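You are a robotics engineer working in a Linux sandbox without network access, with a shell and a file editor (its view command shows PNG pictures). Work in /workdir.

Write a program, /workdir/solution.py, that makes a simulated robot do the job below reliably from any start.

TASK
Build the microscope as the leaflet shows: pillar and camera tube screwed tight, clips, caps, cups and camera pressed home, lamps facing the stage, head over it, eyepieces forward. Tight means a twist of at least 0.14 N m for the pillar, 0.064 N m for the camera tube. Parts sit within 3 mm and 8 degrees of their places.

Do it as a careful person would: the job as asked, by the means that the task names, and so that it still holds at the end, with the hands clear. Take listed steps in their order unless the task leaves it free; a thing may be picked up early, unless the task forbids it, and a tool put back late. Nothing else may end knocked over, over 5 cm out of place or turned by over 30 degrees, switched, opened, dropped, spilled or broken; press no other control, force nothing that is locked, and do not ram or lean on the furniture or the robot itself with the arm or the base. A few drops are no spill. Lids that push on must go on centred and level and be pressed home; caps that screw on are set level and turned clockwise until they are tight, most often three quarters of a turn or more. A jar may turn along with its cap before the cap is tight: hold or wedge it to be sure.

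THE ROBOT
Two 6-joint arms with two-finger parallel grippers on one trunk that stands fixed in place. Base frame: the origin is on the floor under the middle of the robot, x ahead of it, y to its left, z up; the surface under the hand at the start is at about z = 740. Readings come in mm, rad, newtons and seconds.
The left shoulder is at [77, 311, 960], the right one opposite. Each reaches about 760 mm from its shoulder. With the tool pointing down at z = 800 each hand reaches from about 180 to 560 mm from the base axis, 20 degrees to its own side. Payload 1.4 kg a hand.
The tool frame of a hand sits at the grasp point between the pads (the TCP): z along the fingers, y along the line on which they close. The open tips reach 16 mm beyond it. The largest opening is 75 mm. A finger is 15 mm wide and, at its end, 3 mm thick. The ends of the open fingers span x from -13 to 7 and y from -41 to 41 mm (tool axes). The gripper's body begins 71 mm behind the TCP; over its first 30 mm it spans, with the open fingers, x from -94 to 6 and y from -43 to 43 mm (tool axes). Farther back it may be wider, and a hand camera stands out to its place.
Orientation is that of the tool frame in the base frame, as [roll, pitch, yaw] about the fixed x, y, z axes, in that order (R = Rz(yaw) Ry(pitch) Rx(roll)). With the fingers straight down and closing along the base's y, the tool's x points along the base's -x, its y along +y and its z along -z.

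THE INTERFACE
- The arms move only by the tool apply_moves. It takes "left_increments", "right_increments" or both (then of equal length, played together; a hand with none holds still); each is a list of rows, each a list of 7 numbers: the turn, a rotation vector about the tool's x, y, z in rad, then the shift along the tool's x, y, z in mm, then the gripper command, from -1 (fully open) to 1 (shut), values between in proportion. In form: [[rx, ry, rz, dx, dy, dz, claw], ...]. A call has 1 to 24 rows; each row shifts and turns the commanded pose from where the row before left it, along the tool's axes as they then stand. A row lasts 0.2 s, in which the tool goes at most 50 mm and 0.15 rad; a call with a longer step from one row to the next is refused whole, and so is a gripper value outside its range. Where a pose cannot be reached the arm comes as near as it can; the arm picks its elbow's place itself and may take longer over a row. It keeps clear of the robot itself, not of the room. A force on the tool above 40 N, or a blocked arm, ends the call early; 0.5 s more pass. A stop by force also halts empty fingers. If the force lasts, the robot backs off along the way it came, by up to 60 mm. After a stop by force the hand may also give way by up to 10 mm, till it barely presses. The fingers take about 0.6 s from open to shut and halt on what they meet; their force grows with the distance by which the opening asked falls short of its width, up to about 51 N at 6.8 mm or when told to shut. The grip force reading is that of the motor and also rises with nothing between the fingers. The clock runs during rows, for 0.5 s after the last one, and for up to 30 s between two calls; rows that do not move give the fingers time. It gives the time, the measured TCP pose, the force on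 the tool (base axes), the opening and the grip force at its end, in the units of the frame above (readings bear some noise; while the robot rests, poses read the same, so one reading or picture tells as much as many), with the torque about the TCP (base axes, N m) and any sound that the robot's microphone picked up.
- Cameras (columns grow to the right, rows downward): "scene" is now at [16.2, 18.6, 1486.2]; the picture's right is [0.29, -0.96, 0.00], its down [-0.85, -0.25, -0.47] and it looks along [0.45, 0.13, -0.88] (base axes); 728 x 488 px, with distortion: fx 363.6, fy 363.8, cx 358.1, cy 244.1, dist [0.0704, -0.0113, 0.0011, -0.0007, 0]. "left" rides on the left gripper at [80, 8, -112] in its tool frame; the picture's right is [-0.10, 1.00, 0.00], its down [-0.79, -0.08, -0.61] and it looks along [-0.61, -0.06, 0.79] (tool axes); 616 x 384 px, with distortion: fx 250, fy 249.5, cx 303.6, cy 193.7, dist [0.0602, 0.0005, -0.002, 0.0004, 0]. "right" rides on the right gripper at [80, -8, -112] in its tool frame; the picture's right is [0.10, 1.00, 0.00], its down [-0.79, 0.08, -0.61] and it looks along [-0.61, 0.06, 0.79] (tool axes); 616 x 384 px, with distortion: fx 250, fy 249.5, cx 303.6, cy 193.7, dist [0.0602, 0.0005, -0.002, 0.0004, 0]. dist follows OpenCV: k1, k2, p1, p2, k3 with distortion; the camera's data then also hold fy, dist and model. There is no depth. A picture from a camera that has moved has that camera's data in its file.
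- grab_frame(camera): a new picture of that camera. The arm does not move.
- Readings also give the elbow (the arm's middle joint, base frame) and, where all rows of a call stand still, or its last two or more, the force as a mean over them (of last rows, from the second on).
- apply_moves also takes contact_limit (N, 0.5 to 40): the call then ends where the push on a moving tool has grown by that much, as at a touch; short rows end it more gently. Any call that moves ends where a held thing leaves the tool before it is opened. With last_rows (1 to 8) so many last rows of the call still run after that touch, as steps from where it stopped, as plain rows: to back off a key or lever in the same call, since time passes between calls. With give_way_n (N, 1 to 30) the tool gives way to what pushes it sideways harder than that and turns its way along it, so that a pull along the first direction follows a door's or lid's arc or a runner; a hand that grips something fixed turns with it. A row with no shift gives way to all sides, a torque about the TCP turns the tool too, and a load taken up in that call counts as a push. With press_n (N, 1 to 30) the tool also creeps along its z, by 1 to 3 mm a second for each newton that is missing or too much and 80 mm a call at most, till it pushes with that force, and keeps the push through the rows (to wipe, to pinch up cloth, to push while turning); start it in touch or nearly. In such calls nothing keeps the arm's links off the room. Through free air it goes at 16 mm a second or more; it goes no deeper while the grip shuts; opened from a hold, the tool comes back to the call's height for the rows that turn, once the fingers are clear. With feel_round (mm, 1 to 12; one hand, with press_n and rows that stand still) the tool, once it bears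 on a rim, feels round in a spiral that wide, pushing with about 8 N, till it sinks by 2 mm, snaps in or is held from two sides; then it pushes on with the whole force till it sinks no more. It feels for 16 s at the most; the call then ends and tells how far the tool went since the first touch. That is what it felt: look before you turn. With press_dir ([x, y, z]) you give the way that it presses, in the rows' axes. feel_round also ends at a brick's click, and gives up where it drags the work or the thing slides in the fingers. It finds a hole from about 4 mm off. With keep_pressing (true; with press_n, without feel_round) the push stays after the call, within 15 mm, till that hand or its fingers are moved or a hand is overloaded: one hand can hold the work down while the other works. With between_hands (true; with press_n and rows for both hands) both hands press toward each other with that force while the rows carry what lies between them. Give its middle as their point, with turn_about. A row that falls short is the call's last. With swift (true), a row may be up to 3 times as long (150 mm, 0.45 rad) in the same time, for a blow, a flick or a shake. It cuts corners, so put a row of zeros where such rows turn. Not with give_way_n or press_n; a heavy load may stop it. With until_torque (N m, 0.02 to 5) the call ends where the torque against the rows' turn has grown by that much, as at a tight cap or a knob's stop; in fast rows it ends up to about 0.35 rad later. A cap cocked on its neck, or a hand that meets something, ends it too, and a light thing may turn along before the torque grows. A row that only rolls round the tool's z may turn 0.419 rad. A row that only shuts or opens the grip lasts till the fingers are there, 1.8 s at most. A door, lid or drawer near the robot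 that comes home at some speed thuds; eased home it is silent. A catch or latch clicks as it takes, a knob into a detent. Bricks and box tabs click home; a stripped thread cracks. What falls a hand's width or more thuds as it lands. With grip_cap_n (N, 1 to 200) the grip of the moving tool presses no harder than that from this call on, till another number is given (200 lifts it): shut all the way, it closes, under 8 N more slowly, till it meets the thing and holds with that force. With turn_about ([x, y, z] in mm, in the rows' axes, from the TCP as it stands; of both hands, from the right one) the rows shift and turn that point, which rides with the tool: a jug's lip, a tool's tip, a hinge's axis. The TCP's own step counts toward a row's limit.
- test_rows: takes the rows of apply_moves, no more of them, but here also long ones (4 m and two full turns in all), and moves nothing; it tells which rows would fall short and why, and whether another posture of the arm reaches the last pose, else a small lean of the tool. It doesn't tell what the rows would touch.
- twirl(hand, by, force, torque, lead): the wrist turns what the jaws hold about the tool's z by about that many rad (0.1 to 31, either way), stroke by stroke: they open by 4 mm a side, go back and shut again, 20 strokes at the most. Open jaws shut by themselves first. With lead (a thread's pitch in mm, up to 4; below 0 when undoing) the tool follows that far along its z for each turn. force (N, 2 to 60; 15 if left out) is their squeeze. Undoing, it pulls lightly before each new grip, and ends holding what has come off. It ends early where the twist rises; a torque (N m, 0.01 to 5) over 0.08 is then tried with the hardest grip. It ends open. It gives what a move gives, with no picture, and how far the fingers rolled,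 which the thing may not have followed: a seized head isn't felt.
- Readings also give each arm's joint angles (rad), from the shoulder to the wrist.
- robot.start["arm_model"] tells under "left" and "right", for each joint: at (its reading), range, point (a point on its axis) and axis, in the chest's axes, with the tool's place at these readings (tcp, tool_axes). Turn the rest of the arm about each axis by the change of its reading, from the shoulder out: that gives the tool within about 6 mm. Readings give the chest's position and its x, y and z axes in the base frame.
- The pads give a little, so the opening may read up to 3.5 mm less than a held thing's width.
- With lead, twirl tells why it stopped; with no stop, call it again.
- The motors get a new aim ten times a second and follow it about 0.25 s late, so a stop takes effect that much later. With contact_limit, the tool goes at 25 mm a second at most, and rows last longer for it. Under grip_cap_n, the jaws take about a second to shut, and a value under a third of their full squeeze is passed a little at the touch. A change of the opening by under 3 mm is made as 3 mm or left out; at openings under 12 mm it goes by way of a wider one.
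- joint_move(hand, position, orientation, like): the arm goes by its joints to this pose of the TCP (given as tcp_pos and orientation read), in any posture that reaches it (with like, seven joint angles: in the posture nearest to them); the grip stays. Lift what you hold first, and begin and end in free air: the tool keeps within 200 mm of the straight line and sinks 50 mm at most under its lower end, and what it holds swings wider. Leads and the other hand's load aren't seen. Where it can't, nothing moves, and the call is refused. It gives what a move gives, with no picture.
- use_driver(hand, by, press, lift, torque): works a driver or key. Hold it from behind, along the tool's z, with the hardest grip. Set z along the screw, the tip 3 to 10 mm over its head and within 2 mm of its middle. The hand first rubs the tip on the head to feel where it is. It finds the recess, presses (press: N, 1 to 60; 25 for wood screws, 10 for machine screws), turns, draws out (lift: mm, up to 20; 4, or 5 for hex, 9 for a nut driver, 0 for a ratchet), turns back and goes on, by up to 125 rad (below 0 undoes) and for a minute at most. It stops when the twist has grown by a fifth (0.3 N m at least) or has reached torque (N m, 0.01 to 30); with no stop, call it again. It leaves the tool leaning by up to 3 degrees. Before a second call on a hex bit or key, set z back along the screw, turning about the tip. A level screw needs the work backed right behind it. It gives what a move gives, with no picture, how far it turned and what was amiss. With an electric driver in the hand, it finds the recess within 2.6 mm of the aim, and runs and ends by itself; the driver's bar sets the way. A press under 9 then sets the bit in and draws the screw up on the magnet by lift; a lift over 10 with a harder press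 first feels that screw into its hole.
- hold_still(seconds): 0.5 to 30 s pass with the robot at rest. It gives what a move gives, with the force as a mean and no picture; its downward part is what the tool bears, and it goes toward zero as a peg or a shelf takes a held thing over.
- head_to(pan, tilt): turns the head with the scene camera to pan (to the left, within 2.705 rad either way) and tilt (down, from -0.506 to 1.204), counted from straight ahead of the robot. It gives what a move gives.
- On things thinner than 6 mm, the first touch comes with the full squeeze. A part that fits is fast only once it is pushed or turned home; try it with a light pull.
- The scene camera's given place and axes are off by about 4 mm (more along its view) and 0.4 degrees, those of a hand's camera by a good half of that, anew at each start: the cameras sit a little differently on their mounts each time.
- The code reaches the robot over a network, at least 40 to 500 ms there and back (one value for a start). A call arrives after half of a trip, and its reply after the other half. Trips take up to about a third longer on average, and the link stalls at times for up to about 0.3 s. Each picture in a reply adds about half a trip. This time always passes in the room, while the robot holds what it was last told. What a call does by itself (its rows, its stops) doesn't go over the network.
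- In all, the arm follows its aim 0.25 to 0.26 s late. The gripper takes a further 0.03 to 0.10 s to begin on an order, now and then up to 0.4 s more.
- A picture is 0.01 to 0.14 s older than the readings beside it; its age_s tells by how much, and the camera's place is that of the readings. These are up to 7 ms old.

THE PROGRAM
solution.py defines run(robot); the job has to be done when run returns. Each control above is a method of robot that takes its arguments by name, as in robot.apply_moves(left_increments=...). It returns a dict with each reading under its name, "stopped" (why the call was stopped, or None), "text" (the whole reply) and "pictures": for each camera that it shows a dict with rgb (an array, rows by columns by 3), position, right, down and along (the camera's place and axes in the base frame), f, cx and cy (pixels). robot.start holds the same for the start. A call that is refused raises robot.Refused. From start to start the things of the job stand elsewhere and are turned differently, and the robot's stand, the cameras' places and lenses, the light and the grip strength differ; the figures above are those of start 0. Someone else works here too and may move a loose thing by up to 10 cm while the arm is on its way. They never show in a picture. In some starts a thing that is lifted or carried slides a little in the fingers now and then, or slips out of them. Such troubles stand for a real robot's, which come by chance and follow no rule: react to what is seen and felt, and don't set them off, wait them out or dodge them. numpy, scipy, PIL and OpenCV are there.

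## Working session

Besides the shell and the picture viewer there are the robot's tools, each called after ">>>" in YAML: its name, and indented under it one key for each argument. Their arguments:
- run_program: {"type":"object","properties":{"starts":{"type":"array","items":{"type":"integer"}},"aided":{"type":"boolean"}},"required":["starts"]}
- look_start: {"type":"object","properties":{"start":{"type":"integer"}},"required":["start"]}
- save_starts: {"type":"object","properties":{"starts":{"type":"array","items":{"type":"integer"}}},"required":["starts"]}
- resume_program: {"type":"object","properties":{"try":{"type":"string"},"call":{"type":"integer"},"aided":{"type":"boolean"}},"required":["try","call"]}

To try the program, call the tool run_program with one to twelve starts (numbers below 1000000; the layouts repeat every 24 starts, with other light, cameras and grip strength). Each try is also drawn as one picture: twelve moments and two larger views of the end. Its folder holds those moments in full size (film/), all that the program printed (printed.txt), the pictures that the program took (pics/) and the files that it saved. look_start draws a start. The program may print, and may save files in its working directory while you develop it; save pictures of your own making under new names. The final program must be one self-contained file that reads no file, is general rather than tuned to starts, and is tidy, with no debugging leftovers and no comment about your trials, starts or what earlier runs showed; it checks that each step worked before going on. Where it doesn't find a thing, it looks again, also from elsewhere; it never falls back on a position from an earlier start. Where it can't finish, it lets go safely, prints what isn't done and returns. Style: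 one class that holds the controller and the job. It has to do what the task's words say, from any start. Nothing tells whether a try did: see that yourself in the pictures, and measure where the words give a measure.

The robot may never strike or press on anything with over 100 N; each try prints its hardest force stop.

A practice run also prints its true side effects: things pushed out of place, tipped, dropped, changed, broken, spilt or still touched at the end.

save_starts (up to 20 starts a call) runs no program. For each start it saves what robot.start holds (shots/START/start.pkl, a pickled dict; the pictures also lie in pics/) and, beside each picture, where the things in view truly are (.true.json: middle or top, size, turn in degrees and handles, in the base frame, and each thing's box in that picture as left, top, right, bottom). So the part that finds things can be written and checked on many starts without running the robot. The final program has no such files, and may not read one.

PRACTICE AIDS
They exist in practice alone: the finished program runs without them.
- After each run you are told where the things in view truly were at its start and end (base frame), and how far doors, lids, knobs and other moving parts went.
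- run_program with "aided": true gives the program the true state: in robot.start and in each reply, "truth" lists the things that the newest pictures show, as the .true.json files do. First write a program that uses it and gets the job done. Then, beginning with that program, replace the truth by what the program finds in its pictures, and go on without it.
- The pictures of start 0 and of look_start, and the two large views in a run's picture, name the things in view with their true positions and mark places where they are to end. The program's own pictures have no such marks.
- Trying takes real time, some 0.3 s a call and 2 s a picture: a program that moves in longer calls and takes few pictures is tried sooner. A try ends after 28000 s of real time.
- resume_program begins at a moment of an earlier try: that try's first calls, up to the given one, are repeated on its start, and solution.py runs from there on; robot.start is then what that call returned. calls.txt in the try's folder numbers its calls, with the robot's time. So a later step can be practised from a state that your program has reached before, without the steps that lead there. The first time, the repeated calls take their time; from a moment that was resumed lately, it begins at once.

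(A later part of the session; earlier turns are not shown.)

```bash
cd /workdir; cat src/m_job.py | tail -c +29001
```

```text
 pivot, stroke)[::3][::-1]], 45)
            self.settle(hand, tool, tolerance=2)
            self.shut(hand, thread.squeeze)
        self.seat_down(part, seat, 0 if seat.fast else 2)
        self.let_go(hand, 0)
        self.confirm(part, seat, hand)
        if not seat.fast:
            raise Trouble(f"the {part.kind} does not get tight")

    def askew(self, part, goal=0.0):
        """By how much a seated part has to turn to get the goal's yaw, and the arm under a head to stand over the stage."""
        bearer = part.seat.parent
        return np.array([wrap(goal - self.yaw(part, part.seat)), -self.yaw(bearer, bearer.seat) if part.kind == "head" else 0])

    def square(self, part, goal, leeway):
        """Whether a seated part has the goal's yaw, within so many times what is allowed."""
        return (np.abs(self.askew(part, goal)) < leeway * np.array([ASKEW[part.kind], ASKEW["arm"]]) + 0.15 * abs(goal)).all()

    def swivel(self, part, goal=0.0):
        """Turns a seated part till it has the goal's yaw. The head takes the arm that bears it along to its place."""
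        for count in range(8):
            if self.square(part, goal, max(1, 0.75 + 0.2 * count)):
                return
            turns = self.askew(part, goal)
            leg, share = self.take_to_turn(part, turns)
            self.steer(part, leg.hand, self.askew(part, goal) if share == 1 else share * turns)
            self.let_go(leg.hand, leg.spare)
            self.confirm(part, part.seat, leg.hand)
        raise Trouble(f"the {part.kind} does not face the right way")

    def fasten(self, clip, seat):
        """Turns a clip in its hole till its blade is seen to lie over the plate, and presses it home.
        One that is home has to be drawn up a little before it turns."""
        hand = max(SIDE, key=lambda hand: SIDE[hand] * self.tip(clip)[1])
        for count in range(7):
            square, turns = self.square(clip, 0, 1 + 0.06 * count), self.askew(clip)
            if square and seat.fast and clip.sure:
                return
            if square and seat.fast:
                self.park(OTHER[hand])
                self.vantage(hand, self.tip(clip) + 12 * Z, 150, (40, 80))
                self.confirm(clip, seat, hand)
            elif square and clip.sure and (count > 1 or len(self.belief.failed) > 2):
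                self.stamp(clip, seat)
            else:
                leg, share = self.take_to_turn(clip, turns)
                hand, self.snapped = leg.hand, seat.fast
                try:
                    self.aim_blade(clip, hand, self.askew(clip) if share == 1 else share * turns)
                    if not self.snapped and self.square(clip, 0, 1) and (clip.sure or count > 2):
                        self.lean_on(seat, hand, self.belief.pose(hand), self.tip(clip))
                    self.let_go(hand, leg.spare)
                finally:
                    seat.fast = self.snapped
                    self.seat_down(clip, seat, 0 if seat.fast else 1.5)
                self.confirm(clip, seat, hand)
        raise Trouble("the clip does not lie over the plate")

    def aim_blade(self, clip, hand, turns):
        """Turns a seated clip that a hand grips, and then by what its blade is seen to lack if that is little."""
        if self.snapped:
            self.dip(hand, self.tip(clip), Z, -1.5)
        for _ in range(3):
            if abs(turns[0]) > 2 * DEG:
                self.steer(clip, hand, turns)
            self.look(hand, clip.holder, but=clip)
            clip.sure, turns = self.bearing(clip) or clip.sure, self.askew(clip)
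            if not 2.5 * DEG < abs(turns[0]) < 20 * DEG:
                break

    def steer(self, part, hand, turns):
        """Turns a seated part that a hand grips, and its bearer, by these angles."""
        belief, tool, axis = self.belief, self.belief.pose(hand), self.belief.pose(part)[:3, 2]
        origin, pivot = belief.pose(part)[:3, 3], belief.pose(part.holder)[:3, 3]
        inside, done, aim = apply(inverse(tool), origin), np.zeros(2), np.zeros(2)
        for _ in range(4):
            aim += turns - done
            shares = np.linspace(0, 1, math.ceil(np.abs((aim - done) * [1, 3]).max() / 0.125) + 2)
            path = [swung(belief, part, done + share * (aim - done)) @ tool for share in (*shares, 1)]
            self.bear(hand, path, apply(belief.pose(hand), inside), -0.5 * axis)
            radii = [(point - pivot) * [1, 1, 0] for point in (origin, apply(belief.pose(hand), inside))]
            done[1] = swing(*radii)[2] if turns[1] else 0
            done[0] = rotvec(belief.pose(hand) @ inverse(tool)) @ axis - done[1]
            self.note("swivel", np.degrees(turns), np.degrees(done), self.twist(hand, belief.pose(part)))
            if (np.abs(turns - done) < 0.4 * np.array([ASKEW[part.kind], ASKEW["arm"]])).all():
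                break
        self.bear(hand, [belief.pose(hand)] * 2, origin, np.zeros(3))
        self.unsettle(part, 2 + abs(done[0]) / DEG / 15, done[0])
        self.unsettle(part.holder, 1, done[1])

    def present(self, part, seat, most):
        """Turns the head for the time being, if that brings the cost of filling a seat on it under the most allowed."""
        belief, head = self.belief, self.belief.of("head")[0]
        pose = head.pose
        for yaw in np.array([30, -30, 60, -60]) * DEG if most > 4 and seat.on in ("head", "tube", "eyepiece") else ():
            head.pose = about_z(head.seat.pose, yaw)
            cost = plan(belief, part, seat_stops(belief, part, seat))[0]
            head.pose = pose
            if cost < most:
                self.swivel(head, yaw)
                return True
        return False

    # ------------------------------------------------------------ the job

    def recover(self):
        """Frees both hands after a step that has not worked."""
        belief = self.belief
        for hand in sorted(SIDE, key=lambda hand: belief.held(hand) is not None):
            part = belief.held(hand)
            if part and belief.width[hand] < 0.5 * self.gripped:
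                self.lose(part)
            elif part:
                self.withdraw(hand, 25 * Z, 45 * Z)
                self.find_all()
                self.put_aside(part)
            if self.room(hand) < 10:
                self.let_go(hand, 8 * (self.claw[hand] == 1))
            self.park(hand)

    def clear(self):
        """Keeps at freeing the hands when something comes in between."""
        for _ in range(4):
            try:
                return self.recover()
            except self.setbacks as setback:
                self.note("TROUBLE in recovery", setback)

    def find_all(self):
        """Looks for lost things that have not been searched for since they went missing."""
        for everywhere in (False, True, True):
            if any(thing.lost and thing not in self.missing and (everywhere or thing.clues) for thing in self.belief.things):
                self.search(everywhere)
        self.missing = [thing for thing in self.belief.things if thing.lost]

    def fill(self, seat):
        """Gets one seat's part in, fast and facing the right way."""
        belief = self.belief
        if any(map(belief.held, SIDE)):
            self.recover()
        self.find_all()
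        if seat.part is None:
            if seat.parent.lost or all(part.lost or part.seat for part in belief.of(seat.kind)):
                self.search(True)
            parts = [part for part in belief.of(seat.kind) if not part.lost and part.seat is None]
            if seat.parent.lost or not parts:
                raise Trouble(f"the {seat.on if parts else seat.kind} is not found")
            self.bring(min(parts, key=lambda part: len(parts) > 1 and plan(belief, part, seat_stops(belief, part, seat))[0]), seat)
        if seat.fit is None and not seat.drop and self.offset(seat.part, seat)[2] > 2.5:
            self.hold(seat.part, self.take_to_turn(seat.part, (STEP, 0))[0])
            self.finish(seat.part, seat, None)
            raise Trouble(f"the {seat.kind} sticks on its way in")
        if seat.drop and not seat.fast:
            self.bed(seat.part, seat)
        if seat.kind == "clip":
            self.fasten(seat.part, seat)
        elif seat.kind in SWIVELS:
            self.swivel(seat.part)
        elif seat.fit and not seat.fast:
            (self.stamp if seat.fit == "press" else self.screw)(seat.part, seat)

    def achieve(self, seat):
        """Tries to fill a seat, each time in another way. Gives what stood against it last, or None."""
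        self.belief.failed.clear()
        for _ in range(8):
            self.tried = seat.flaw = None
            try:
                return self.fill(seat)
            except self.setbacks as setback:
                self.note("TROUBLE", setback)
                seat.flaw = str(setback)
                self.belief.failed.append(NOWHERE if self.tried is None else self.tried)
            self.clear()
        return seat.flaw

    def inspect(self):
        """Sees from above and from both sides how the parts that swivel have come to stand."""
        belief = self.belief
        for hand in SIDE:
            self.park(OTHER[hand])
            for kind in ("head", "lamp"):
                part = max(belief.of(kind), key=lambda part: SIDE[hand] * belief.pose(part)[1, 3])
                self.unsettle(part, 2)
                if self.vantage(hand, apply(belief.pose(part), part.shape.middle), 200, (40, 80)) is not None:
                    self.look(hand)
                    if kind == "lamp" and self.bearing(part):
                        self.fit(part)
        self.note("inspected", [(part.kind, self.yaw(part, part.seat) / DEG) for part in belief.of(*SWIVELS)])

    def square_up(self):
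        """Turns back what the later steps have turned."""
        for _ in range(3):
            with contextlib.suppress(*self.setbacks):
                self.inspect()
            seats = [part.seat for part in self.belief.of("head", "lamp") if not self.square(part, 0, 1.1)]
            if None not in [self.achieve(seat) for seat in seats]:
                break
        for lamp in self.belief.of("lamp"):
            lamp.seat.flaw = None if self.square(lamp, 0, 2) else lamp.seat.flaw

    def build(self):
        """Does the leaflet's steps in their order."""
        self.survey()
        for step in self.steps:
            for i, seat in enumerate(step):
                bearers = [thing for thing in self.belief.of(seat.on) if thing.seat or seat.on == "base"]
                seat.parent = bearers[i % len(bearers)]
                self.achieve(seat)
                if seat.part is None:
                    return
            if step[0].kind == "tube":
                self.achieve(seat.parent.seat)
        self.square_up()

    def work(self):
        """Builds the microscope, clears the hands and tells what is not done."""
        with contextlib.suppress(*self.setbacks):
            self.build()
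        self.clear()
        undone = [seat for step in self.steps for seat in step if seat.flaw]
        for seat in undone:
            print(f"Not done: the {seat.kind} on the {seat.on}: {seat.flaw}.")
        if not undone:
            print("The microscope is built.")

    def note(self, *words):
        pass


def run(robot):
    Builder(robot).work()
```

```bash
cd /workdir; cat src/l_seeing.py
```

```text
    # ------------------------------------------------------------ looking

    def shoot(self, name):
        self.view = View(self.belief, name, Picture(self.robot.grab_frame(camera=name)["pictures"][name]))

    def look(self, name, *first, but=None):
        """Takes a picture and fits all that it shows: the base, these things, the rest. Gives each thing's share of found edges."""
        belief, held, shares = self.belief, self.belief.held(name), {}
        self.shoot(name)
        belief.distrust("scene", 0.06 * (name == "scene"))
        for finger in (0, 1) if name in SIDE and not held else ():
            self.fit(finger)
        if held in first:
            self.check_grip(held, [self.view])
        rest = sorted(belief.things, key=lambda thing: ("tray" in thing.kind, -thing.shape.radius))
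        for thing in dict.fromkeys([*belief.of("base"), *first, *rest]):
            shares[thing] = None if thing is but or thing.kind == "leaflet" or belief.pose(thing)[2, 3] < 0 else self.fit(thing)
            if shares[thing] is not None and shares[thing] < 0.4 and self.recapture(thing):
                shares[thing] = self.fit(thing)
        return shares

    def fit(self, thing, extra=None, view=None):
        view, squashed = view or self.view, thing in self.belief.of("cup") and self.belief.width.get(thing.holder, 75) < 30
        return None if squashed else self.belief.observe(view.name, view.picture, thing, extra=extra)

    def support(self, things, views, extra):
        """How many edges of these things the views show, if each may be off by a step of that covariance; and of how many."""
        fits = [fit for thing in things for view in views if (fit := self.fit(thing, extra, view))]
        return sum(count for _, count, _ in fits), sum(count / max(share, 0.01) for share, count, _ in fits)

    def recapture(self, thing):
        """Looks further afield for one of the big things when the last picture does not show it where it was."""
        belief, view, before = self.belief, self.view, thing.pose
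        if thing.seat and thing.kind in ("arm", "head"):
            return view.name in SIDE and self.retrace(thing)
        if thing.kind in HANDLES:
            return False
        found = self.refit(thing, [(doubt((n, n, 0), (0, 0, 0.4 * n)) + doubt(2, 0.5), 0.2 + n / 300) for n in (10, 35)])
        moved = np.linalg.norm(thing.pose[:3, 3] - before[:3, 3]) > 20
        if thing.kind != "base":
            return found
        belief.distrust(view.name)
        if view.name in SIDE:
            self.look("scene")
            self.view = view
        elif not found and (self.fit(thing) or 0) < 0.3 and lacks(belief, view.name, view.picture, thing):
            self.lose(thing)
        if moved or thing.lost:
            raise Trouble("the base has been moved")
        return True

    def refit(self, thing, guesses, views=None, enough=1.0):
        """Moves a thing to where the last picture or these views show it, if one of these guesses at how far it may have
        moved (a covariance, and by how much more of its edges have to be found) leads to a better fit.
        It stays where enough of its edges are found as it is."""
        belief, pose, views, best = self.belief, thing.pose, views or [self.view], (0,)
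        found, sought = self.support([thing], views, doubt(0, 0))
        for (wide, gain), view in itertools.product(guesses if found < enough * sought else (), views):
            fit = self.fit(thing, wide, view)
            if fit:
                belief.loosen(thing, doubt(0, 0), fit[2])
                count, total = self.support([thing], views, wide / 100)
                thing.pose, share = pose, count / max(total, 1)
                if share - gain > max(found / sought, 0.55 - gain, best[0]) and count > 0.3 * thing.shape.radius:
                    best = share - gain, wide, fit[2]
        if best[0]:
            self.note("MOVED", thing.kind, found / sought, best[0], best[2])
            belief.loosen(thing, best[1] / 2, best[2])
        return best[0] > 0

    def retrace(self, part, yaws=np.arange(-8, 9) * 9 * DEG):
        """Turns a seated part by the one of these angles at which the last picture shows it, with what it bears,
        clearly better than as it is; a head may also have swung with its arm. Tells whether there is such an angle."""
        bearer, merits = part.holder, []
        poses, swings = (part.pose, bearer.pose), np.array([-11, -7, -3.5, 3.5, 7, 11]) * DEG if part.kind == "head" else ()
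        turns = [(0, 0), *((abs(turn) * turn, turn) for turn in swings), *((yaw, 0) for yaw in yaws)]
        for turn in turns:
            part.pose, bearer.pose = map(about_z, poses, turn)
            borne = [thing for thing in self.belief.things if thing.holder is part]
            found, sought = np.add(self.support([part], [self.view], doubt(1 + 0.5 * bool(turn[1]), (0.3, 0.3, 4))),
                                   self.support(borne, [self.view], doubt(1 + 0.05 * part.shape.radius, (0.3, 0.3, 4))))
            merits.append(found / (sought + 0.2 * part.shape.radius))
            if merits[0] > 0.6:
                break
        (part.pose, bearer.pose), best = poses, np.argmax(merits)
        self.note("retrace", part.kind, merits[0], merits[best], np.degrees(turns[best]))
        if merits[best] > max(merits[0] + 0.12, 0.5):
            self.unsettle(part, 5, turns[best][0])
            self.unsettle(bearer, 1, turns[best][1])
        elif merits[0] > 0.45:
            self.unsettle(part, 4)
        return merits[best] > 0.5

    def bearing(self, part):
        """Finds which way a seated clip or lamp faces, trying all round. Tells whether the last picture shows that:
        it has to look down on the part."""
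        if angle(self.belief.pose(part)[:3, 3] - self.view.picture.read[:3, 3], -Z) > 65 * DEG:
            return False
        turn = self.blade_turn(part) if part.kind == "clip" else self.lamp_turn(part)
        if turn is not None:
            self.unsettle(part, 2 if part.kind == "clip" else 4, turn)
        return turn is not None

    def blade_turn(self, clip):
        merits = blade_merits(self.belief, self.view.name, self.view.picture, clip)
        turns = wrap(YAWS - self.yaw(clip, clip.seat))
        best = np.argmax(merits + (3 + 5 * clip.sure) * np.exp(-(turns / (8 * DEG)) ** 2))
        near = wrap(YAWS - YAWS[best])
        weights = np.maximum(merits - 0.6 * merits[best], 0) * (np.abs(near) < 9 * DEG)
        self.note("blade", merits[np.abs(turns).argmin()], merits[best], YAWS[best] / DEG, turns[best] / DEG, self.spy_on(clip))
        return turns[best] + near @ weights / weights.sum() if merits[best] > 7.5 else None

    def lamp_turn(self, lamp):
        pose, turns, merits = lamp.pose, np.arange(40) * 9 * DEG, []
        for turn in turns:
            lamp.pose = about_z(pose, turn)
            found, sought = self.support([lamp], [self.view], doubt(0.7, (1, 1, 4)))
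            merits.append(1.7 * found - 0.7 * sought)
        lamp.pose, best = pose, np.argmax(merits)
        self.note("bearing", merits[0], merits[best], turns[best] / DEG)
        return turns[best] * (merits[best] > merits[0] + 5) if merits[best] > 14 else None

    def check_grip(self, part, views):
        """Follows a held part if these views show that it has slid or turned between the pads."""
        belief, small = self.belief, part.shape.radius < 45
        belief.loosen(part, belief.in_grip(part, (0.2, 0.05, 0.2), (0.25, 0.25 + 1.5 * (part.kind == "clip"), 0.25), 1))
        self.refit(part, [(belief.in_grip(part, (shift, 0.2, shift), (0.5, turn + 4 * small, 0.5), roll), gain)
                          for shift, turn, roll, gain in ((0.7, 6, 12, 0.07), (2, 4, 4, 0.1), (6, 12, 12, 0.15))],
                   views, 1 if part.kind in ("clip", "lamp") else 0.6)

    def review(self, hand, *targets, wide=True):
        """Checks before a close move that the loose things still lie where they lay."""
        belief = self.belief
        for name in ("scene", hand) if wide else (hand,):
            shares = self.look(name, *targets * (name == hand))
            self.note("review", name, [shares[thing] for thing in targets])
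            for thing, share in shares.items():
                close = name == hand and thing in targets
                if thing.holder is not None or thing.kind == "base" or share is None or share > (0.5 if close else 0.35):
                    continue
                beside = name == hand and thing.kind in HANDLES and np.linalg.norm((belief.pose(targets[0]) - thing.pose)[:3, 3]) < 90
                if (close or beside) and self.refit(thing, [(doubt((6, 6, 0.5), (2, 2, 12)), 0.2), (doubt(6, 12), 0.25)]):
                    self.fit(thing)
                elif (close and share < 0.27 and len(belief.failed) < 3) or lacks(belief, name, self.view.picture, thing):
                    self.lose(thing)
                    if not belief.held(hand) or thing.shape.radius > 45:
                        raise Trouble(f"the {thing.kind} has been moved")
        return shares[targets[0]]

    def lose(self, thing):
        """From now on a thing has to be looked for, first where it was last."""
        thing.last = apply(self.belief.pose(thing), thing.shape.middle) * [1, 1, 0] + TABLE * Z
        thing.clues = [thing.last]
        self.belief.place(thing, NOWHERE)

    def vantage(self, hand, targets, distance, rises=(35, 90), avoid=()):
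        """Brings a hand's camera to where it sees some points from about this far, across the lines of sight to avoid.

        Gives its line of sight, or None if there is no such place."""
        belief, count, targets = self.belief, 6000, np.reshape(targets, (-1, 3))
        space, random = Space(belief, hand), self.random
        far, rise = distance * random.uniform(0.8, 1.9, count), random.uniform(*rises, count) * DEG
        sight = spin(2, random.uniform(-math.pi, math.pi, count)) @ spin(1, math.pi / 2 + rise)
        axes = sight @ spin(2, random.uniform(-math.pi, math.pi, count)) @ spin(1, random.uniform(9, 27, count) * DEG)
        eyes = targets.mean(0) - far[:, None] * sight[..., 2]
        postures = space.postures(frames(eyes - axes @ [80, 0, -112], axes))
        merit = -np.abs(np.log(far / distance)) * 3 - 0.15 * np.linalg.norm(postures - belief.posture(hand), axis=1)
        merit -= 2 * np.maximum(1.1 - postures[:, 2], 0)
        if len(avoid):
            merit -= 2.5 * ((sight[..., 2] @ np.transpose(avoid)) ** 2).max(1)
        order = np.argsort(-merit)
        order = order[space.slack(postures[order]) > 0.12]
        if len(order):
            order = order[np.minimum(*space.clearance(postures[order], belief.width[hand], self.load(hand))) > 22]
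        scene = [solid for solid in belief.scene(OTHER[hand]) if solid[0].distance(apply(inverse(solid[1]), targets)).min() > 3]
        for i in order[:60]:
            blocked = cast(scene, frame(eyes[i]), unit(targets - eyes[i]))[0] < np.linalg.norm(targets - eyes[i], axis=1) - 8
            merit[i] -= 4 * np.mean(blocked)
        for i in sorted(order[:60], key=lambda i: -merit[i])[:5]:
            if self.route(hand, postures[i]):
                self.travel(hand, postures[i])
                return sight[i, :, 2]
        return None

    def tour(self, views, spots, distance):
        """Adds a view of each hand's spots to the views, from a side that they do not yet show it from."""
        belief = self.belief
        belief.floor = TABLE + max([0] + [thing.shape.high[2] - thing.shape.low[2] + 10 for thing in belief.things if thing.lost])
        try:
            for hand in SIDE:
                for spot in spots[hand]:
                    sights = [spot - view.picture.read[:3, 3] for view in views]
                    known = [unit(sight) for sight in sights if np.linalg.norm(sight) < 1.5 * distance]
                    if self.vantage(hand, spot, distance, (45, 90), known) is not None:
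                        self.look(hand)
                        views.append(self.view)
                self.park(hand)
        finally:
            belief.floor = TABLE

    def sweep(self, views, things, *merits):
        """Places those of these things that are lost, the plainest first."""
        belief, arms = self.belief, self.belief.arms()
        for least in merits:
            lost = [thing for thing in things if thing.lost]
            for view in views if lost else ():
                view.prepare(belief)
            belief.recall(arms)
            for thing in lost:
                merit = find(belief, views, thing, least)
                self.note("find", thing.kind, least, merit, not thing.lost, thing.sure)

    def search(self, everywhere):
        """Looks for the lost things, from afar near their last places or everywhere, then closely where it is in doubt."""
        belief, lost = self.belief, [thing for thing in self.belief.things if thing.lost]
        for hand in SIDE:
            self.park(hand)
        self.look("scene")
        views, base = [self.view], belief.of("base")[0]
        self.sweep(views, belief.of("base", "wide tray", "small tray"), 0.6)
        spots = self.shared([clue for thing in lost for clue in thing.clues[:1] * 3])
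        (near, right), (_, left) = belief.mat
        for hand, edge in (("left", left - 150), ("right", right + 150)) if everywhere else ():
            middle = np.append(belief.mat.mean(0), TABLE) if base.lost else base.pose[:3, 3]
            inner = (edge + middle[1]) / 2 + 45 * SIDE[hand]
            grid = [(near + 370, inner), (near + 370, edge), (near + 110, edge), (near + 110, inner)]
            spots[hand] = [middle, middle + 30 * unit([-2, SIDE[hand], 0]), *(np.append(spot, TABLE) for spot in grid),
                           middle - 150 * X, middle]
        self.tour(views, spots, 280)
        self.look("scene")
        views[0] = self.view
        if everywhere:
            belief.mat = find_mat(self.view.picture, belief.camera("scene", self.view.picture)[0])[0]
        self.sweep(views, lost, 1.15, 0.95, 0.75)
        doubtful = [thing for thing in lost if thing.kind in HANDLES and (thing.lost or not thing.sure or thing.kind in ("clip", "lamp"))]
        self.tour(views, self.shared([clue for thing in doubtful for clue in thing.clues[:1 + thing.lost] * 2]), 150)
        for thing in doubtful:
            belief.place(thing, NOWHERE)
        self.sweep(views, lost, 1.15, 0.95, 0.75)

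    @staticmethod
    def shared(spots):
        """Shares spots out to the hands on whose side they lie."""
        return {hand: [spot for spot in spots if SIDE[hand] * spot[1] >= 0] for hand in SIDE}

    def survey(self):
        """Parks the arms and finds the mat and the leaflet."""
        belief = self.belief
        for hand in SIDE:
            self.follow(hand, [PARK])
        for _ in range(3):
            self.look("scene")
            picture = self.view.picture
            belief.mat, whole = find_mat(picture, picture.read)
            if whole:
                break
            sight = np.append(belief.mat.mean(0), TABLE) - picture.read[:3, 3]
            self.take(self.robot.head_to(pan=math.atan2(sight[1], sight[0]), tilt=min(angle(sight, Z) - math.pi / 2, 1.2)))
        belief.place(belief.of("leaflet")[0], find_leaflet(picture, picture.read, belief.mat))
```

```bash
cd /workdir; cat src/f_belief.py; cat src/g_grips.py
```

```text
# ---------------------------------------------------------------- what is known of the arms and the things

OFFSET, FLEX, LASH, PLAY, FOOT, MOUNT = (slice(i, i + 6) for i in range(0, 36, 6))
PLAY_SPREAD = np.array([0.8, 0.9, 1.2, 2, 2, 2]) * 1e-3
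ARM_ERRORS = np.concatenate([np.zeros(6), [0, 0.8, 0.3, 7.4, 9, 0], [-1.5, -0.5, -0.1, -0.5, 0, -1], np.zeros(18)]) * 1e-3
ARM_SPREAD = np.concatenate([[0.02, 0.02, 0.02, 0.05, 0.03, 0.04], [0, 0.001, 0.002, 0.005, 0.007, 0], np.full(6, 0.001),
                             PLAY_SPREAD, [14, 10, 8, 0.004, 0.006, 0.004], [1.8, 1.8, 2.5, 0.004, 0.004, 0.004]])
SCENE_SPREAD = np.array([4, 4, 7, 0.008, 0.008, 0.008])
FIRST = {"left": 0, "right": 36, "scene": 72, "things": 78}
KIT = ["leaflet", "base", "wide tray", "small tray", "head", "arm", "pillar", "sleeve", "camera", "plate", "filter",
       "tube", "eyepiece", "eyepiece", "cup", "cup", "cap", "lamp", "lamp", "clip", "clip"]
NOWHERE = frame([-1e4, 0, -1e4])


def both(axes):
    return np.kron(np.eye(2), axes[:3, :3])


def doubt(shift, turn):
    """The covariance of a step with these deviations in mm and degrees, one number or three for each."""
    return np.diag(np.concatenate([np.broadcast_to(shift, 3), np.broadcast_to(turn, 3) * DEG]) ** 2)


class Thing:
    """A part or a fixture. Its pose counts from its holder: the room (None), a hand's name or another thing."""

    def __init__(self, kind):
        self.kind, self.shape, self.pose, self.holder = kind, SHAPES[kind], NOWHERE, None
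        self.seat, self.pinched, self.last, self.clues, self.sure, self.turns = None, None, None, [], False, 0.0

    @property
    def lost(self):
        return self.holder is None and self.pose[2, 3] < 0


class Belief:
    """One Kalman filter over the errors of the arms and the cameras and the poses of all things."""

    def __init__(self):
        self.things, self.errors = [Thing(kind) for kind in KIT], np.concatenate([ARM_ERRORS, ARM_ERRORS, np.zeros(6)])
        self.covariance = np.diag(np.concatenate([ARM_SPREAD, ARM_SPREAD, SCENE_SPREAD, np.zeros(6 * len(KIT))]) ** 2)
        self.read, self.width, self.mounts, self.greens, self.mat, self.floor = {}, {}, {}, {}, None, TABLE
        self.failed = []
        self.way, self.push = ({hand: np.zeros(6) for hand in SIDE} for _ in range(2))

    def span(self, owner, part=slice(0, 6)):
        first = FIRST[owner] if isinstance(owner, str) else FIRST["things"] + 6 * self.things.index(owner)
        return slice(first + part.start, first + part.stop)

    def take_reading(self, hand, joints, width):
        """An arm's play changes as it moves, so what was learnt of it fades."""
        kept = math.exp(-np.linalg.norm(joints - self.read.get(hand, joints)) / 0.35)
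        span = self.span(hand, PLAY)
        self.errors[span] *= kept
        self.covariance[span] *= kept
        self.covariance[:, span] *= kept
        self.covariance[span, span] += (1 - kept ** 2) * np.diag(PLAY_SPREAD ** 2)
        self.way[hand] = np.clip(self.way[hand] + (joints - self.read.get(hand, joints)) / 0.0015, -1, 1)
        self.read[hand], self.width[hand] = joints, width

    def distrust(self, name, share=1 / 3):
        """Allows that a camera stands off its known place; a hand's only for as long as its arm stays near this posture."""
        span, spread_ = (self.span(name, PLAY), ARM_SPREAD[OFFSET]) if name in SIDE else (self.span(name), SCENE_SPREAD)
        self.covariance[span, span] += np.diag(share * spread_) ** 2

    def arms(self):
        return {hand: (self.read[hand], self.width[hand], self.way[hand], self.push[hand]) for hand in SIDE}

    def recall(self, arms):
        """Takes the arms to be as they were at another time."""
        for hand, (read, width, way, push) in arms.items():
            self.take_reading(hand, read, width)
            self.way[hand], self.push[hand] = way, push

    def state(self):
        return self.errors.copy(), self.covariance.copy(), [thing.pose for thing in self.things], self.arms()

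    def restore(self, state):
        self.recall(state[3])
        self.errors, self.covariance = state[0].copy(), state[1].copy()
        for thing, pose in zip(self.things, state[2]):
            thing.pose = pose

    def of(self, *kinds):
        return [thing for thing in self.things if thing.kind in kinds]

    def held(self, hand):
        return next((thing for thing in self.things if thing.holder == hand), None)

    def torques(self, hand, read):
        """What weighs on an arm's joints: itself, its load and the push that it gives."""
        return burden(hand, read, *self.load(hand)) - self.push[hand]

    def load(self, hand):
        """The weight that a hand carries and where it acts, in the tool's frame."""
        part = self.held(hand)
        return (WEIGHTS.get(part.kind, 0), apply(part.pose, part.shape.centre)) if part else ()

    def bend(self, hand, read):
        """What has to be added to an arm's readings to get its true joint angles."""
        offset, flex, lash, play = (self.errors[self.span(hand, part)] for part in (OFFSET, FLEX, LASH, PLAY))
        return offset + flex * self.torques(hand, read) + lash * self.way[hand] + play

    def posture(self, hand):
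        return self.read[hand] + self.bend(hand, self.read[hand])

    def foot(self, hand):
        """Takes an arm's nominal frame to the room's."""
        return nudged(frame(shoulder(hand)), self.errors[self.span(hand, FOOT)]) @ frame(-shoulder(hand))

    def locate(self, owner):
        """The pose of a hand's tool or of a thing, and its step for a step of each of the filter's unknowns."""
        slopes = np.zeros((6, len(self.covariance)))
        if owner is None:
            return np.eye(4), slopes
        if isinstance(owner, str):
            joints, foot = self.posture(owner), self.foot(owner)
            pose, moves = foot @ forward(owner, joints), both(foot) @ jacobian(owner, joints)
            slopes[:, self.span(owner, OFFSET)] = slopes[:, self.span(owner, PLAY)] = moves
            slopes[:, self.span(owner, FLEX)] = moves * self.torques(owner, self.read[owner])
            slopes[:, self.span(owner, LASH)] = moves * self.way[owner]
            slopes[:, self.span(owner, FOOT)] = lever(pose[:3, 3] - shoulder(owner))
            return pose, slopes
        holder, slopes = self.locate(owner.holder)
        pose = holder @ owner.pose
        slopes = lever(pose[:3, 3] - holder[:3, 3]) @ slopes
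        slopes[:, self.span(owner)] += both(pose)
        return pose, slopes

    def pose(self, owner):
        if owner is None:
            return np.eye(4)
        if isinstance(owner, str):
            return self.foot(owner) @ forward(owner, self.posture(owner))
        return self.pose(owner.holder) @ owner.pose

    def camera(self, name, picture):
        if name == "scene":
            pose, slopes, span = picture.read, np.zeros((6, len(self.covariance))), self.span(name)
        else:
            tool, slopes = self.locate(name)
            mount = self.mounts.setdefault(name, inverse(forward(name, self.read[name])) @ picture.read)
            pose, span = tool @ mount, self.span(name, MOUNT)
            slopes = lever(pose[:3, 3] - tool[:3, 3]) @ slopes
        slopes[:, span] += both(pose)
        return pose @ nudged(np.eye(4), self.errors[span]), slopes

    def place(self, thing, pose, covariance=np.zeros((6, 6))):
        """Sets a thing down in the room; the covariance is that of a step of its middle, in the room's axes."""
        thing.holder = None
        self.pin(thing, pose, 0)
        self.loosen(thing, covariance)

    def loosen(self, thing, covariance, step=np.zeros(6)):
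        """Allows that a thing has moved against its holder; counted as a step of its middle in the room's axes."""
        own = lever(-thing.shape.middle) @ both(self.pose(thing)).T
        self.covariance[self.span(thing), self.span(thing)] += own @ covariance @ own.T
        thing.pose = thing.pose @ nudged(np.eye(4), own @ step)

    def in_grip(self, part, shift, turn, roll=0):
        """The covariance of a step of a held part's middle, for deviations at the pinched point in the tool's axes.

        A part that is held by a thin round stem may also roll about it."""
        pose, on_stem = self.pose(part), part.kind in ("clip", "lamp") and np.hypot(*part.pinched[:2]) < 1
        moves = lever(pose[:3, :3] @ (part.shape.middle - part.pinched))
        slides, rolls = moves @ both(self.pose(part.holder)), moves[:, 3:] @ pose[:3, 2] * roll * DEG * on_stem
        return slides @ doubt(shift, turn) @ slides.T + np.outer(rolls, rolls)

    def pin(self, thing, pose, covariance):
        """Sets a thing's pose against its holder afresh; the covariance is that of a step in its own frame."""
        span, thing.pose = self.span(thing), pose
        self.covariance[span] = self.covariance[:, span] = 0
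        self.covariance[span, span] = covariance

    def hand_over(self, thing, holder):
        """From now on a thing rides with another holder."""
        (pose, slopes), (base, base_slopes), span = self.locate(thing), self.locate(holder), self.span(thing)
        change = np.eye(len(self.covariance))
        change[span] = both(pose).T @ (slopes - lever(pose[:3, 3] - base[:3, 3]) @ base_slopes)
        self.covariance = change @ self.covariance @ change.T
        thing.holder, thing.pose = holder, inverse(base) @ pose

    def update(self, slopes, information, gradient, floor):
        """Takes in evidence on the step that slopes stand for, which is never better than floor."""
        shared = self.covariance @ slopes.T
        gain = shared @ np.linalg.inv(np.eye(len(slopes)) + information @ (slopes @ shared + floor))
        change = gain @ gradient
        self.covariance -= gain @ information @ shared.T
        self.covariance = (self.covariance + self.covariance.T) / 2
        self.errors += change[:FIRST["things"]]
        for thing in self.things:
            thing.pose = thing.pose @ nudged(np.eye(4), change[self.span(thing)])

    def constrain(self, slopes, wanted, deviation):
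        """Takes in that the steps which slopes stand for have these values."""
        information = np.diag(1 / np.broadcast_to(deviation, len(slopes)) ** 2)
        self.update(slopes, information, information @ wanted, 0)

    def between(self, thing, other, point):
        """The slopes of a thing's step against another thing or a hand, taken at a point of the room."""
        (a, slopes), (b, other_slopes) = self.locate(thing), self.locate(other)
        return lever(point - a[:3, 3]) @ slopes - lever(point - b[:3, 3]) @ other_slopes

    def scene(self, *hands):
        """The shapes and poses of all things, then of the four fingers, then of the rest of the robot."""
        fingers, rest = [], [(TRUNK, np.eye(4))]
        for hand in hands or SIDE:
            tool, joints = self.pose(hand), apply(self.foot(hand), skeleton(hand, self.posture(hand))[1])
            fingers += [(FINGERS[way], tool @ frame(way * self.width[hand] / 2 * Y)) for way in (1, -1)]
            rest += [(link, frame(a, rot(swing(Z, b - a)))) for link, a, b in zip(LINKS, joints[1:], joints[2:])]
            rest.append((GRIPPER, tool))
        return [(thing.shape, self.pose(thing)) for thing in self.things] + fingers + rest

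    def observe(self, name, picture, thing, least=0.42, extra=None):
        """Fits a thing, or with thing = 0 or 1 a finger of the camera's hand, and learns from it if it fits.

        Gives the share of its edges that were found, or None if it is out of sight. With extra, the thing may have
        moved by a step of that covariance, and nothing is learnt: the share comes with their number and the step."""
        scene, (camera, camera_slopes) = self.scene(), self.camera(name, picture)
        if isinstance(thing, Thing):
            index, (pose, slopes) = self.things.index(thing), self.locate(thing)
        else:
            index, (tool, slopes) = len(self.things) + 2 * list(SIDE).index(name) + thing, self.locate(name)
            pose = scene[index][1]
            slopes = lever(pose[:3, 3] - tool[:3, 3]) @ slopes
        shape = scene[index][0]
        slopes = slopes - lever(pose[:3, 3] - camera[:3, 3]) @ camera_slopes
        sight = apply(pose, shape.middle) - camera[:3, 3]
        blur = 0.2 + 0.12 * np.linalg.norm(sight) / picture.lens[0, 0]
        floor = doubt(blur, blur / shape.radius / DEG)
        floor[:3, :3] += np.outer(sight, sight) * (blur / shape.radius) ** 2
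        to_origin = lever(-pose[:3, :3] @ shape.middle)
        floor = to_origin @ floor @ to_origin.T
        prior = slopes @ self.covariance @ slopes.T + floor + (0 if extra is None else to_origin @ extra @ to_origin.T)
        fit = align(picture, camera, scene, index, prior)
        if fit is None:
            return None
        step, information, gradient, share, count = fit
        if extra is not None:
            return share, count, lever(pose[:3, :3] @ shape.middle) @ step
        if step @ np.linalg.solve(prior, step) > 40:
            return 0.0
        if share > least:
            self.update(slopes, information, gradient, floor)
        return share


# ---------------------------------------------------------------- how the parts are held, and where they go

ROUND = {"filter", "plate", "pillar", "sleeve", "cap", "tube", "eyepiece", "cup"}
SWIVELS = {"clip", "lamp", "arm", "head"}
STEP = 7.5 * DEG
TIP, PAD = [(2.2, 14), (5, 13.7)], [(2, 11), (0, 5), (-4, 0)]
CORNERS = np.array([(7.5, 0, 16.2), (2.2, 0, 16.2), (-7, 0, 16.2)])


def around(point, width, cost, depths, count=1, axis=Z):
    """Handles across a round piece, in so many directions; the point may be given by its height on the part's axis.

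    A depth is the x and z of a point of the pads, or the way up of a part that is taken with the fingertips on the table."""
    point = np.array(point) if np.ndim(point) else point * Z
    return [(point, rot(2 * math.pi * i / count * axis) @ cross(axis, X), width, cost, depths) for i in range(count)]


def across(point, closing, width, cost, depths=PAD):
    return [(np.array(point), way * closing, width, cost, depths) for way in (1, -1)]


HANDLES = {
    "filter": around(1.5, 40, 0, [Z]),
    "plate": around(2.5, 60, 0, [Z]),
    "clip": around(9.5, 10.8, 0, TIP, 24) + around(11.7, 10.8, 0, TIP, 24) + around(5, 10.8, 0.5, TIP, 12)
    + across((0, -13, 3), Z, 1, 1, TIP) + across((0, -28, 3), Z, 1, 1.2, TIP)
    + [h for z in range(9, 18) for h in across(z * Z, Y, 10.8, -0.8, [X, -X])] + across(3 * Z, Z, 22.5, 1.5, [X, -X]),
    "lamp": around(13.5, 14.6, 0, TIP, 24) + around(8.5, 14.6, 0, [(2.2, 15)], 24)
    + [h for i in range(6) for h in across((0, -26.6, 52.6), spin(0, 32 * DEG) @ spin(1, 30 * DEG * i) @ Z, 17, 2.5 if i else 1.5, TIP)]
    + around(35, 4.8, 1.2, TIP, 24),
    "pillar": around(70, 22, 0.2, PAD[1:]) + around(100, 22, 0, PAD[1:]) + around(130, 22, 0.1, PAD[1:]),
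    "sleeve": around(45, 32, 0, PAD[1:]) + around(58, 32, 0.1, PAD[:2]),
    "arm": around(34, 44.4, 0.2, PAD, 24) + around(22, 44.4, 0.2, PAD[1:], 24) + across((0, -39.4, 28), X, 64, 0.3)
    + [h for a in range(-90, 91, 45) for h in across(rot(a * DEG * Z) @ [0, -30.6, 10] - 105.5 * Y, rot(a * DEG * Z) @ Y, 7.2, 3, PAD[:1])],
    "cap": around(7.5, 26, 0, TIP + PAD[:1]) + around(10, 26, 0.5, TIP),
    "head": [h for y, z, cost in ((-9, 44, 0), (-3, 46, 0.2), (7, 47, 0.7), (18, 48, 1.5), (4, 37, 0.5)) for h in across((0, y, z), X, 56, cost)]
    + around(17, 58.8, 0.3, PAD[:2], 24) + around(-11, 50, 5, PAD[:2], 24)
    + [h for x in (-1, 1) for h in across((37 * x, -38.5, 42), Y, 36, 2) + across((37 * x, -40, 43.2), Z, 26.5, 2)
       + around([28 * x, -56.4, 82.7] - 12 * TUBE_AXIS, 30, 7, PAD[:2], 12, TUBE_AXIS)],
    "tube": around(17, 30, 0, PAD) + around(25, 30, 0.1, PAD[:2]) + around(9, 30, 0.5, PAD[:1]),
    "camera": around(22, 38, 0, PAD) + around(29, 38, 0.1, TIP + PAD[:2]),
    "eyepiece": around(13, 29, 0, PAD) + around(18, 29, 0.3, TIP),
    "cup": around(8, 32.9, 0, TIP + PAD[:1]) + around(9.5, 32.9, 2, [(2.2, 19)]) + around(8.5, 32.9, 4, [(2.2, 23)]),
}
TOPS = {"plate": (5, 0), "filter": (3, 12), "clip": (14.2, 0), "cap": (16, 8), "camera": (36, 18), "cup": (13.5, 26)}


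class Grips:
    """The ways to pinch one kind of part: the tool's pose in the part's frame, the pinched point, width and cost,
    and by how much the fingers open beyond that width to come at it."""

    def __init__(self, kind):
        found, shape = [], SHAPES[kind]
        for point, closing, width, cost, depths in HANDLES[kind]:
            for tilt in np.arange(-24, 24) * STEP:
                down = rot(tilt * closing) @ unit(cross(closing, cross(closing, Z if abs(closing[2]) < 0.99 else X)))
                axes = np.column_stack([cross(closing, down), closing, down])
                for x, z in depths if len(depths[0]) == 2 else self.flush(shape, axes, point, depths):
                    found.append((frame(point - axes @ [x, 0, z], axes), point, width, cost + 0.02 * max(z - 5, 0)))
        tools, points, widths, costs = (np.array(column, float) for column in zip(*found))
        if kind == "clip":
            post = spread(np.linalg.inv(tools), np.outer(np.arange(0.1, 13.2, 0.2), Z))
            bite = 0.2 * ((np.abs(post[..., 0]) < 7.2) & (post[..., 2] < 16.2)).sum(1)
            costs += 0.8 * np.maximum(5.5 - bite, 0) * (widths > 5)
        kept = self.room(shape, tools, widths) > -0.3
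        tools, points, widths, costs, spares = tools[kept], points[kept], widths[kept], costs[kept], np.array([7, 10, 14])
        room = np.array([np.minimum(*(self.room(shape, tools @ frame(-back * Z), np.minimum(widths + spare, 75)) for back in (0, 12)))
                         for spare in spares])
        room = np.minimum(np.minimum.accumulate(np.where(room < spares[:, None] / 2 - 0.6, room, 4)), 3.5)
        risk = np.where(room > 0.3, 3 / (np.abs(room) + 0.5) - 0.75, np.inf) + 0.06 * (14 - spares[:, None])
        kept = np.isfinite(risk.min(0))
        self.tools, self.points, self.widths = tools[kept], points[kept], widths[kept]
        self.costs, self.spares = (costs + risk.min(0))[kept], spares[risk.argmin(0)][kept]
        self.weak = ((self.points - self.tools[:, :3, 3]) * self.tools[:, :3, 2]).sum(1) > 17

    @staticmethod
    def room(shape, tools, widths):
        """The least gap between a shape and the gripper at each of these poses and openings."""
        inside = spread(tools, BALLS[:, :3] + widths[:, None, None] * BALLS[:, 4:] * Y)
        gaps = np.array([shape.distance(points) for points in inside.swapaxes(0, 1)]).T
        return (gaps - BALLS[:, 3] - 4.3 * (BALLS[:, 2] < -60)).min(1)

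    @staticmethod
    def flush(shape, axes, point, ups):
        """The points of the pads that take a part so that the fingers end level with its underside."""
        for up in ups:
            if up @ axes[:, 2] < -0.6:
                corner = min(CORNERS, key=lambda corner: up @ axes @ corner + 1e-3 * abs(corner[0] - 2))
                yield (corner + (((point - shape.cloud) @ up).max() - 0.8) * up @ axes)[::2]

    @classmethod
    @functools.cache
    def of(cls, kind):
        return cls(kind)


def about_z(pose, angles):
    return pose @ frames(np.zeros(3), spin(2, angles))


def twins(kind, pose):
    """The poses that a part may be taken to have when it has this one, as far as they are of use for a grip."""
    if kind not in ROUND:
        return about_z(pose, np.arange(4 if kind == "camera" else 1) * math.pi / 2)
    if abs(pose[2, 2]) > 0.7:
        return about_z(pose, np.arange(24) * 2 * STEP)
    return about_z(pose, math.atan2(pose[2, 1], pose[2, 0]) + np.array([0, math.pi]))


class Seat:
    """Where a part goes on another and how it is made fast.

    It slides in by entry, of which it goes free under a light push; it finds its way in from catch off, may then
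    lean by so many degrees, and is let go at drop above its place."""

    def __init__(self, kind, on, place, entry, free, catch, lean, fit=None, axes=None, drop=0.0):
        self.kind, self.on, self.pose, self.fit = kind, on, frame(place, axes), fit
        self.entry, self.free, self.catch, self.lean, self.drop = entry, free, catch, lean, drop
        self.parent, self.part, self.fast, self.flaw = None, None, False, "its turn has not come"


def leaflet_steps():
    """The seats in the leaflet's order. Each names the kind of part that bears it."""
    lean, aim = spin(0, 30 * DEG), math.atan2(64, 52)
    return [
        [Seat("filter", "base", (0, -30, DECK - 6.5), 6.5, 1.2, 1, 0.3, drop=2.2)],
        [Seat("plate", "base", (0, -30, DECK - 3.5), 3.5, 0.8, 1, 0.3, drop=2.7)],
        [Seat("clip", "base", (x, 10, DECK), 8.3, 4.8, 1, 1.5, "press") for x in (-22, 22)],
        [Seat("lamp", "base", (way * 64, 22, DECK), 11, 5, 1.2, 3, None, spin(2, -way * aim)) for way in (-1, 1)],
        [Seat("pillar", "base", (0, 75, 30), 10.5, 4, 1.2, 0.3, "screw")],
        [Seat("sleeve", "pillar", (0, 0, 0), 158, 5, 3, 0.5)],
        [Seat("arm", "pillar", (0, 0, 70), 88, 5, 3, 1.2)],
        [Seat("cap", "pillar", (0, 0, 150.8), 7.2, 3, 1.2, 1, "press")],
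        [Seat("head", "arm", (0, -105.5, 17.5), 33, 7, 3.5, 0.7)],
        [Seat("tube", "head", (0, 8, 61), 6.5, 3, 1.2, 0.5, "screw")],
        [Seat("camera", "tube", (0, 0, 33.1), 6.2, 3, 1.2, 1, "press")],
        [Seat("eyepiece", "head", (x, -56.4, 82.7), 19.5, 5, 1.2, 1.5, None, lean) for x in (-28, 28)],
        [Seat("cup", "eyepiece", (0, 0, 23.3), 4.6, 2, 1.2, 2, "press") for _ in range(2)]]


def resting(kind, up, place=(0, 0), yaw=0.0):
    """The pose of a part that is laid on the table with this direction of its own upward, its middle over a place."""
    shape, axes = SHAPES[kind], spin(2, yaw) @ rot(swing(up, Z) if up[2] > -0.999 else math.pi * X)
    for _ in range(4):
        down, (normals, depths) = -axes[2], shape.hull
        with np.errstate(divide="ignore"):
            face = normals[np.where(normals @ down > 0, depths / (normals @ down), np.inf).argmin()]
        axes = rot(swing(axes @ face, -Z)) @ axes
    return frame([*(place - (axes @ shape.middle)[:2]), TABLE - (shape.cloud @ axes[2]).min()], axes)


RESTS = {kind: [Z] for kind in HANDLES}
RESTS.update(clip=[X, -X], lamp=[X, -X], tube=[Z, X], eyepiece=[Z, X], camera=[Z, X])
```

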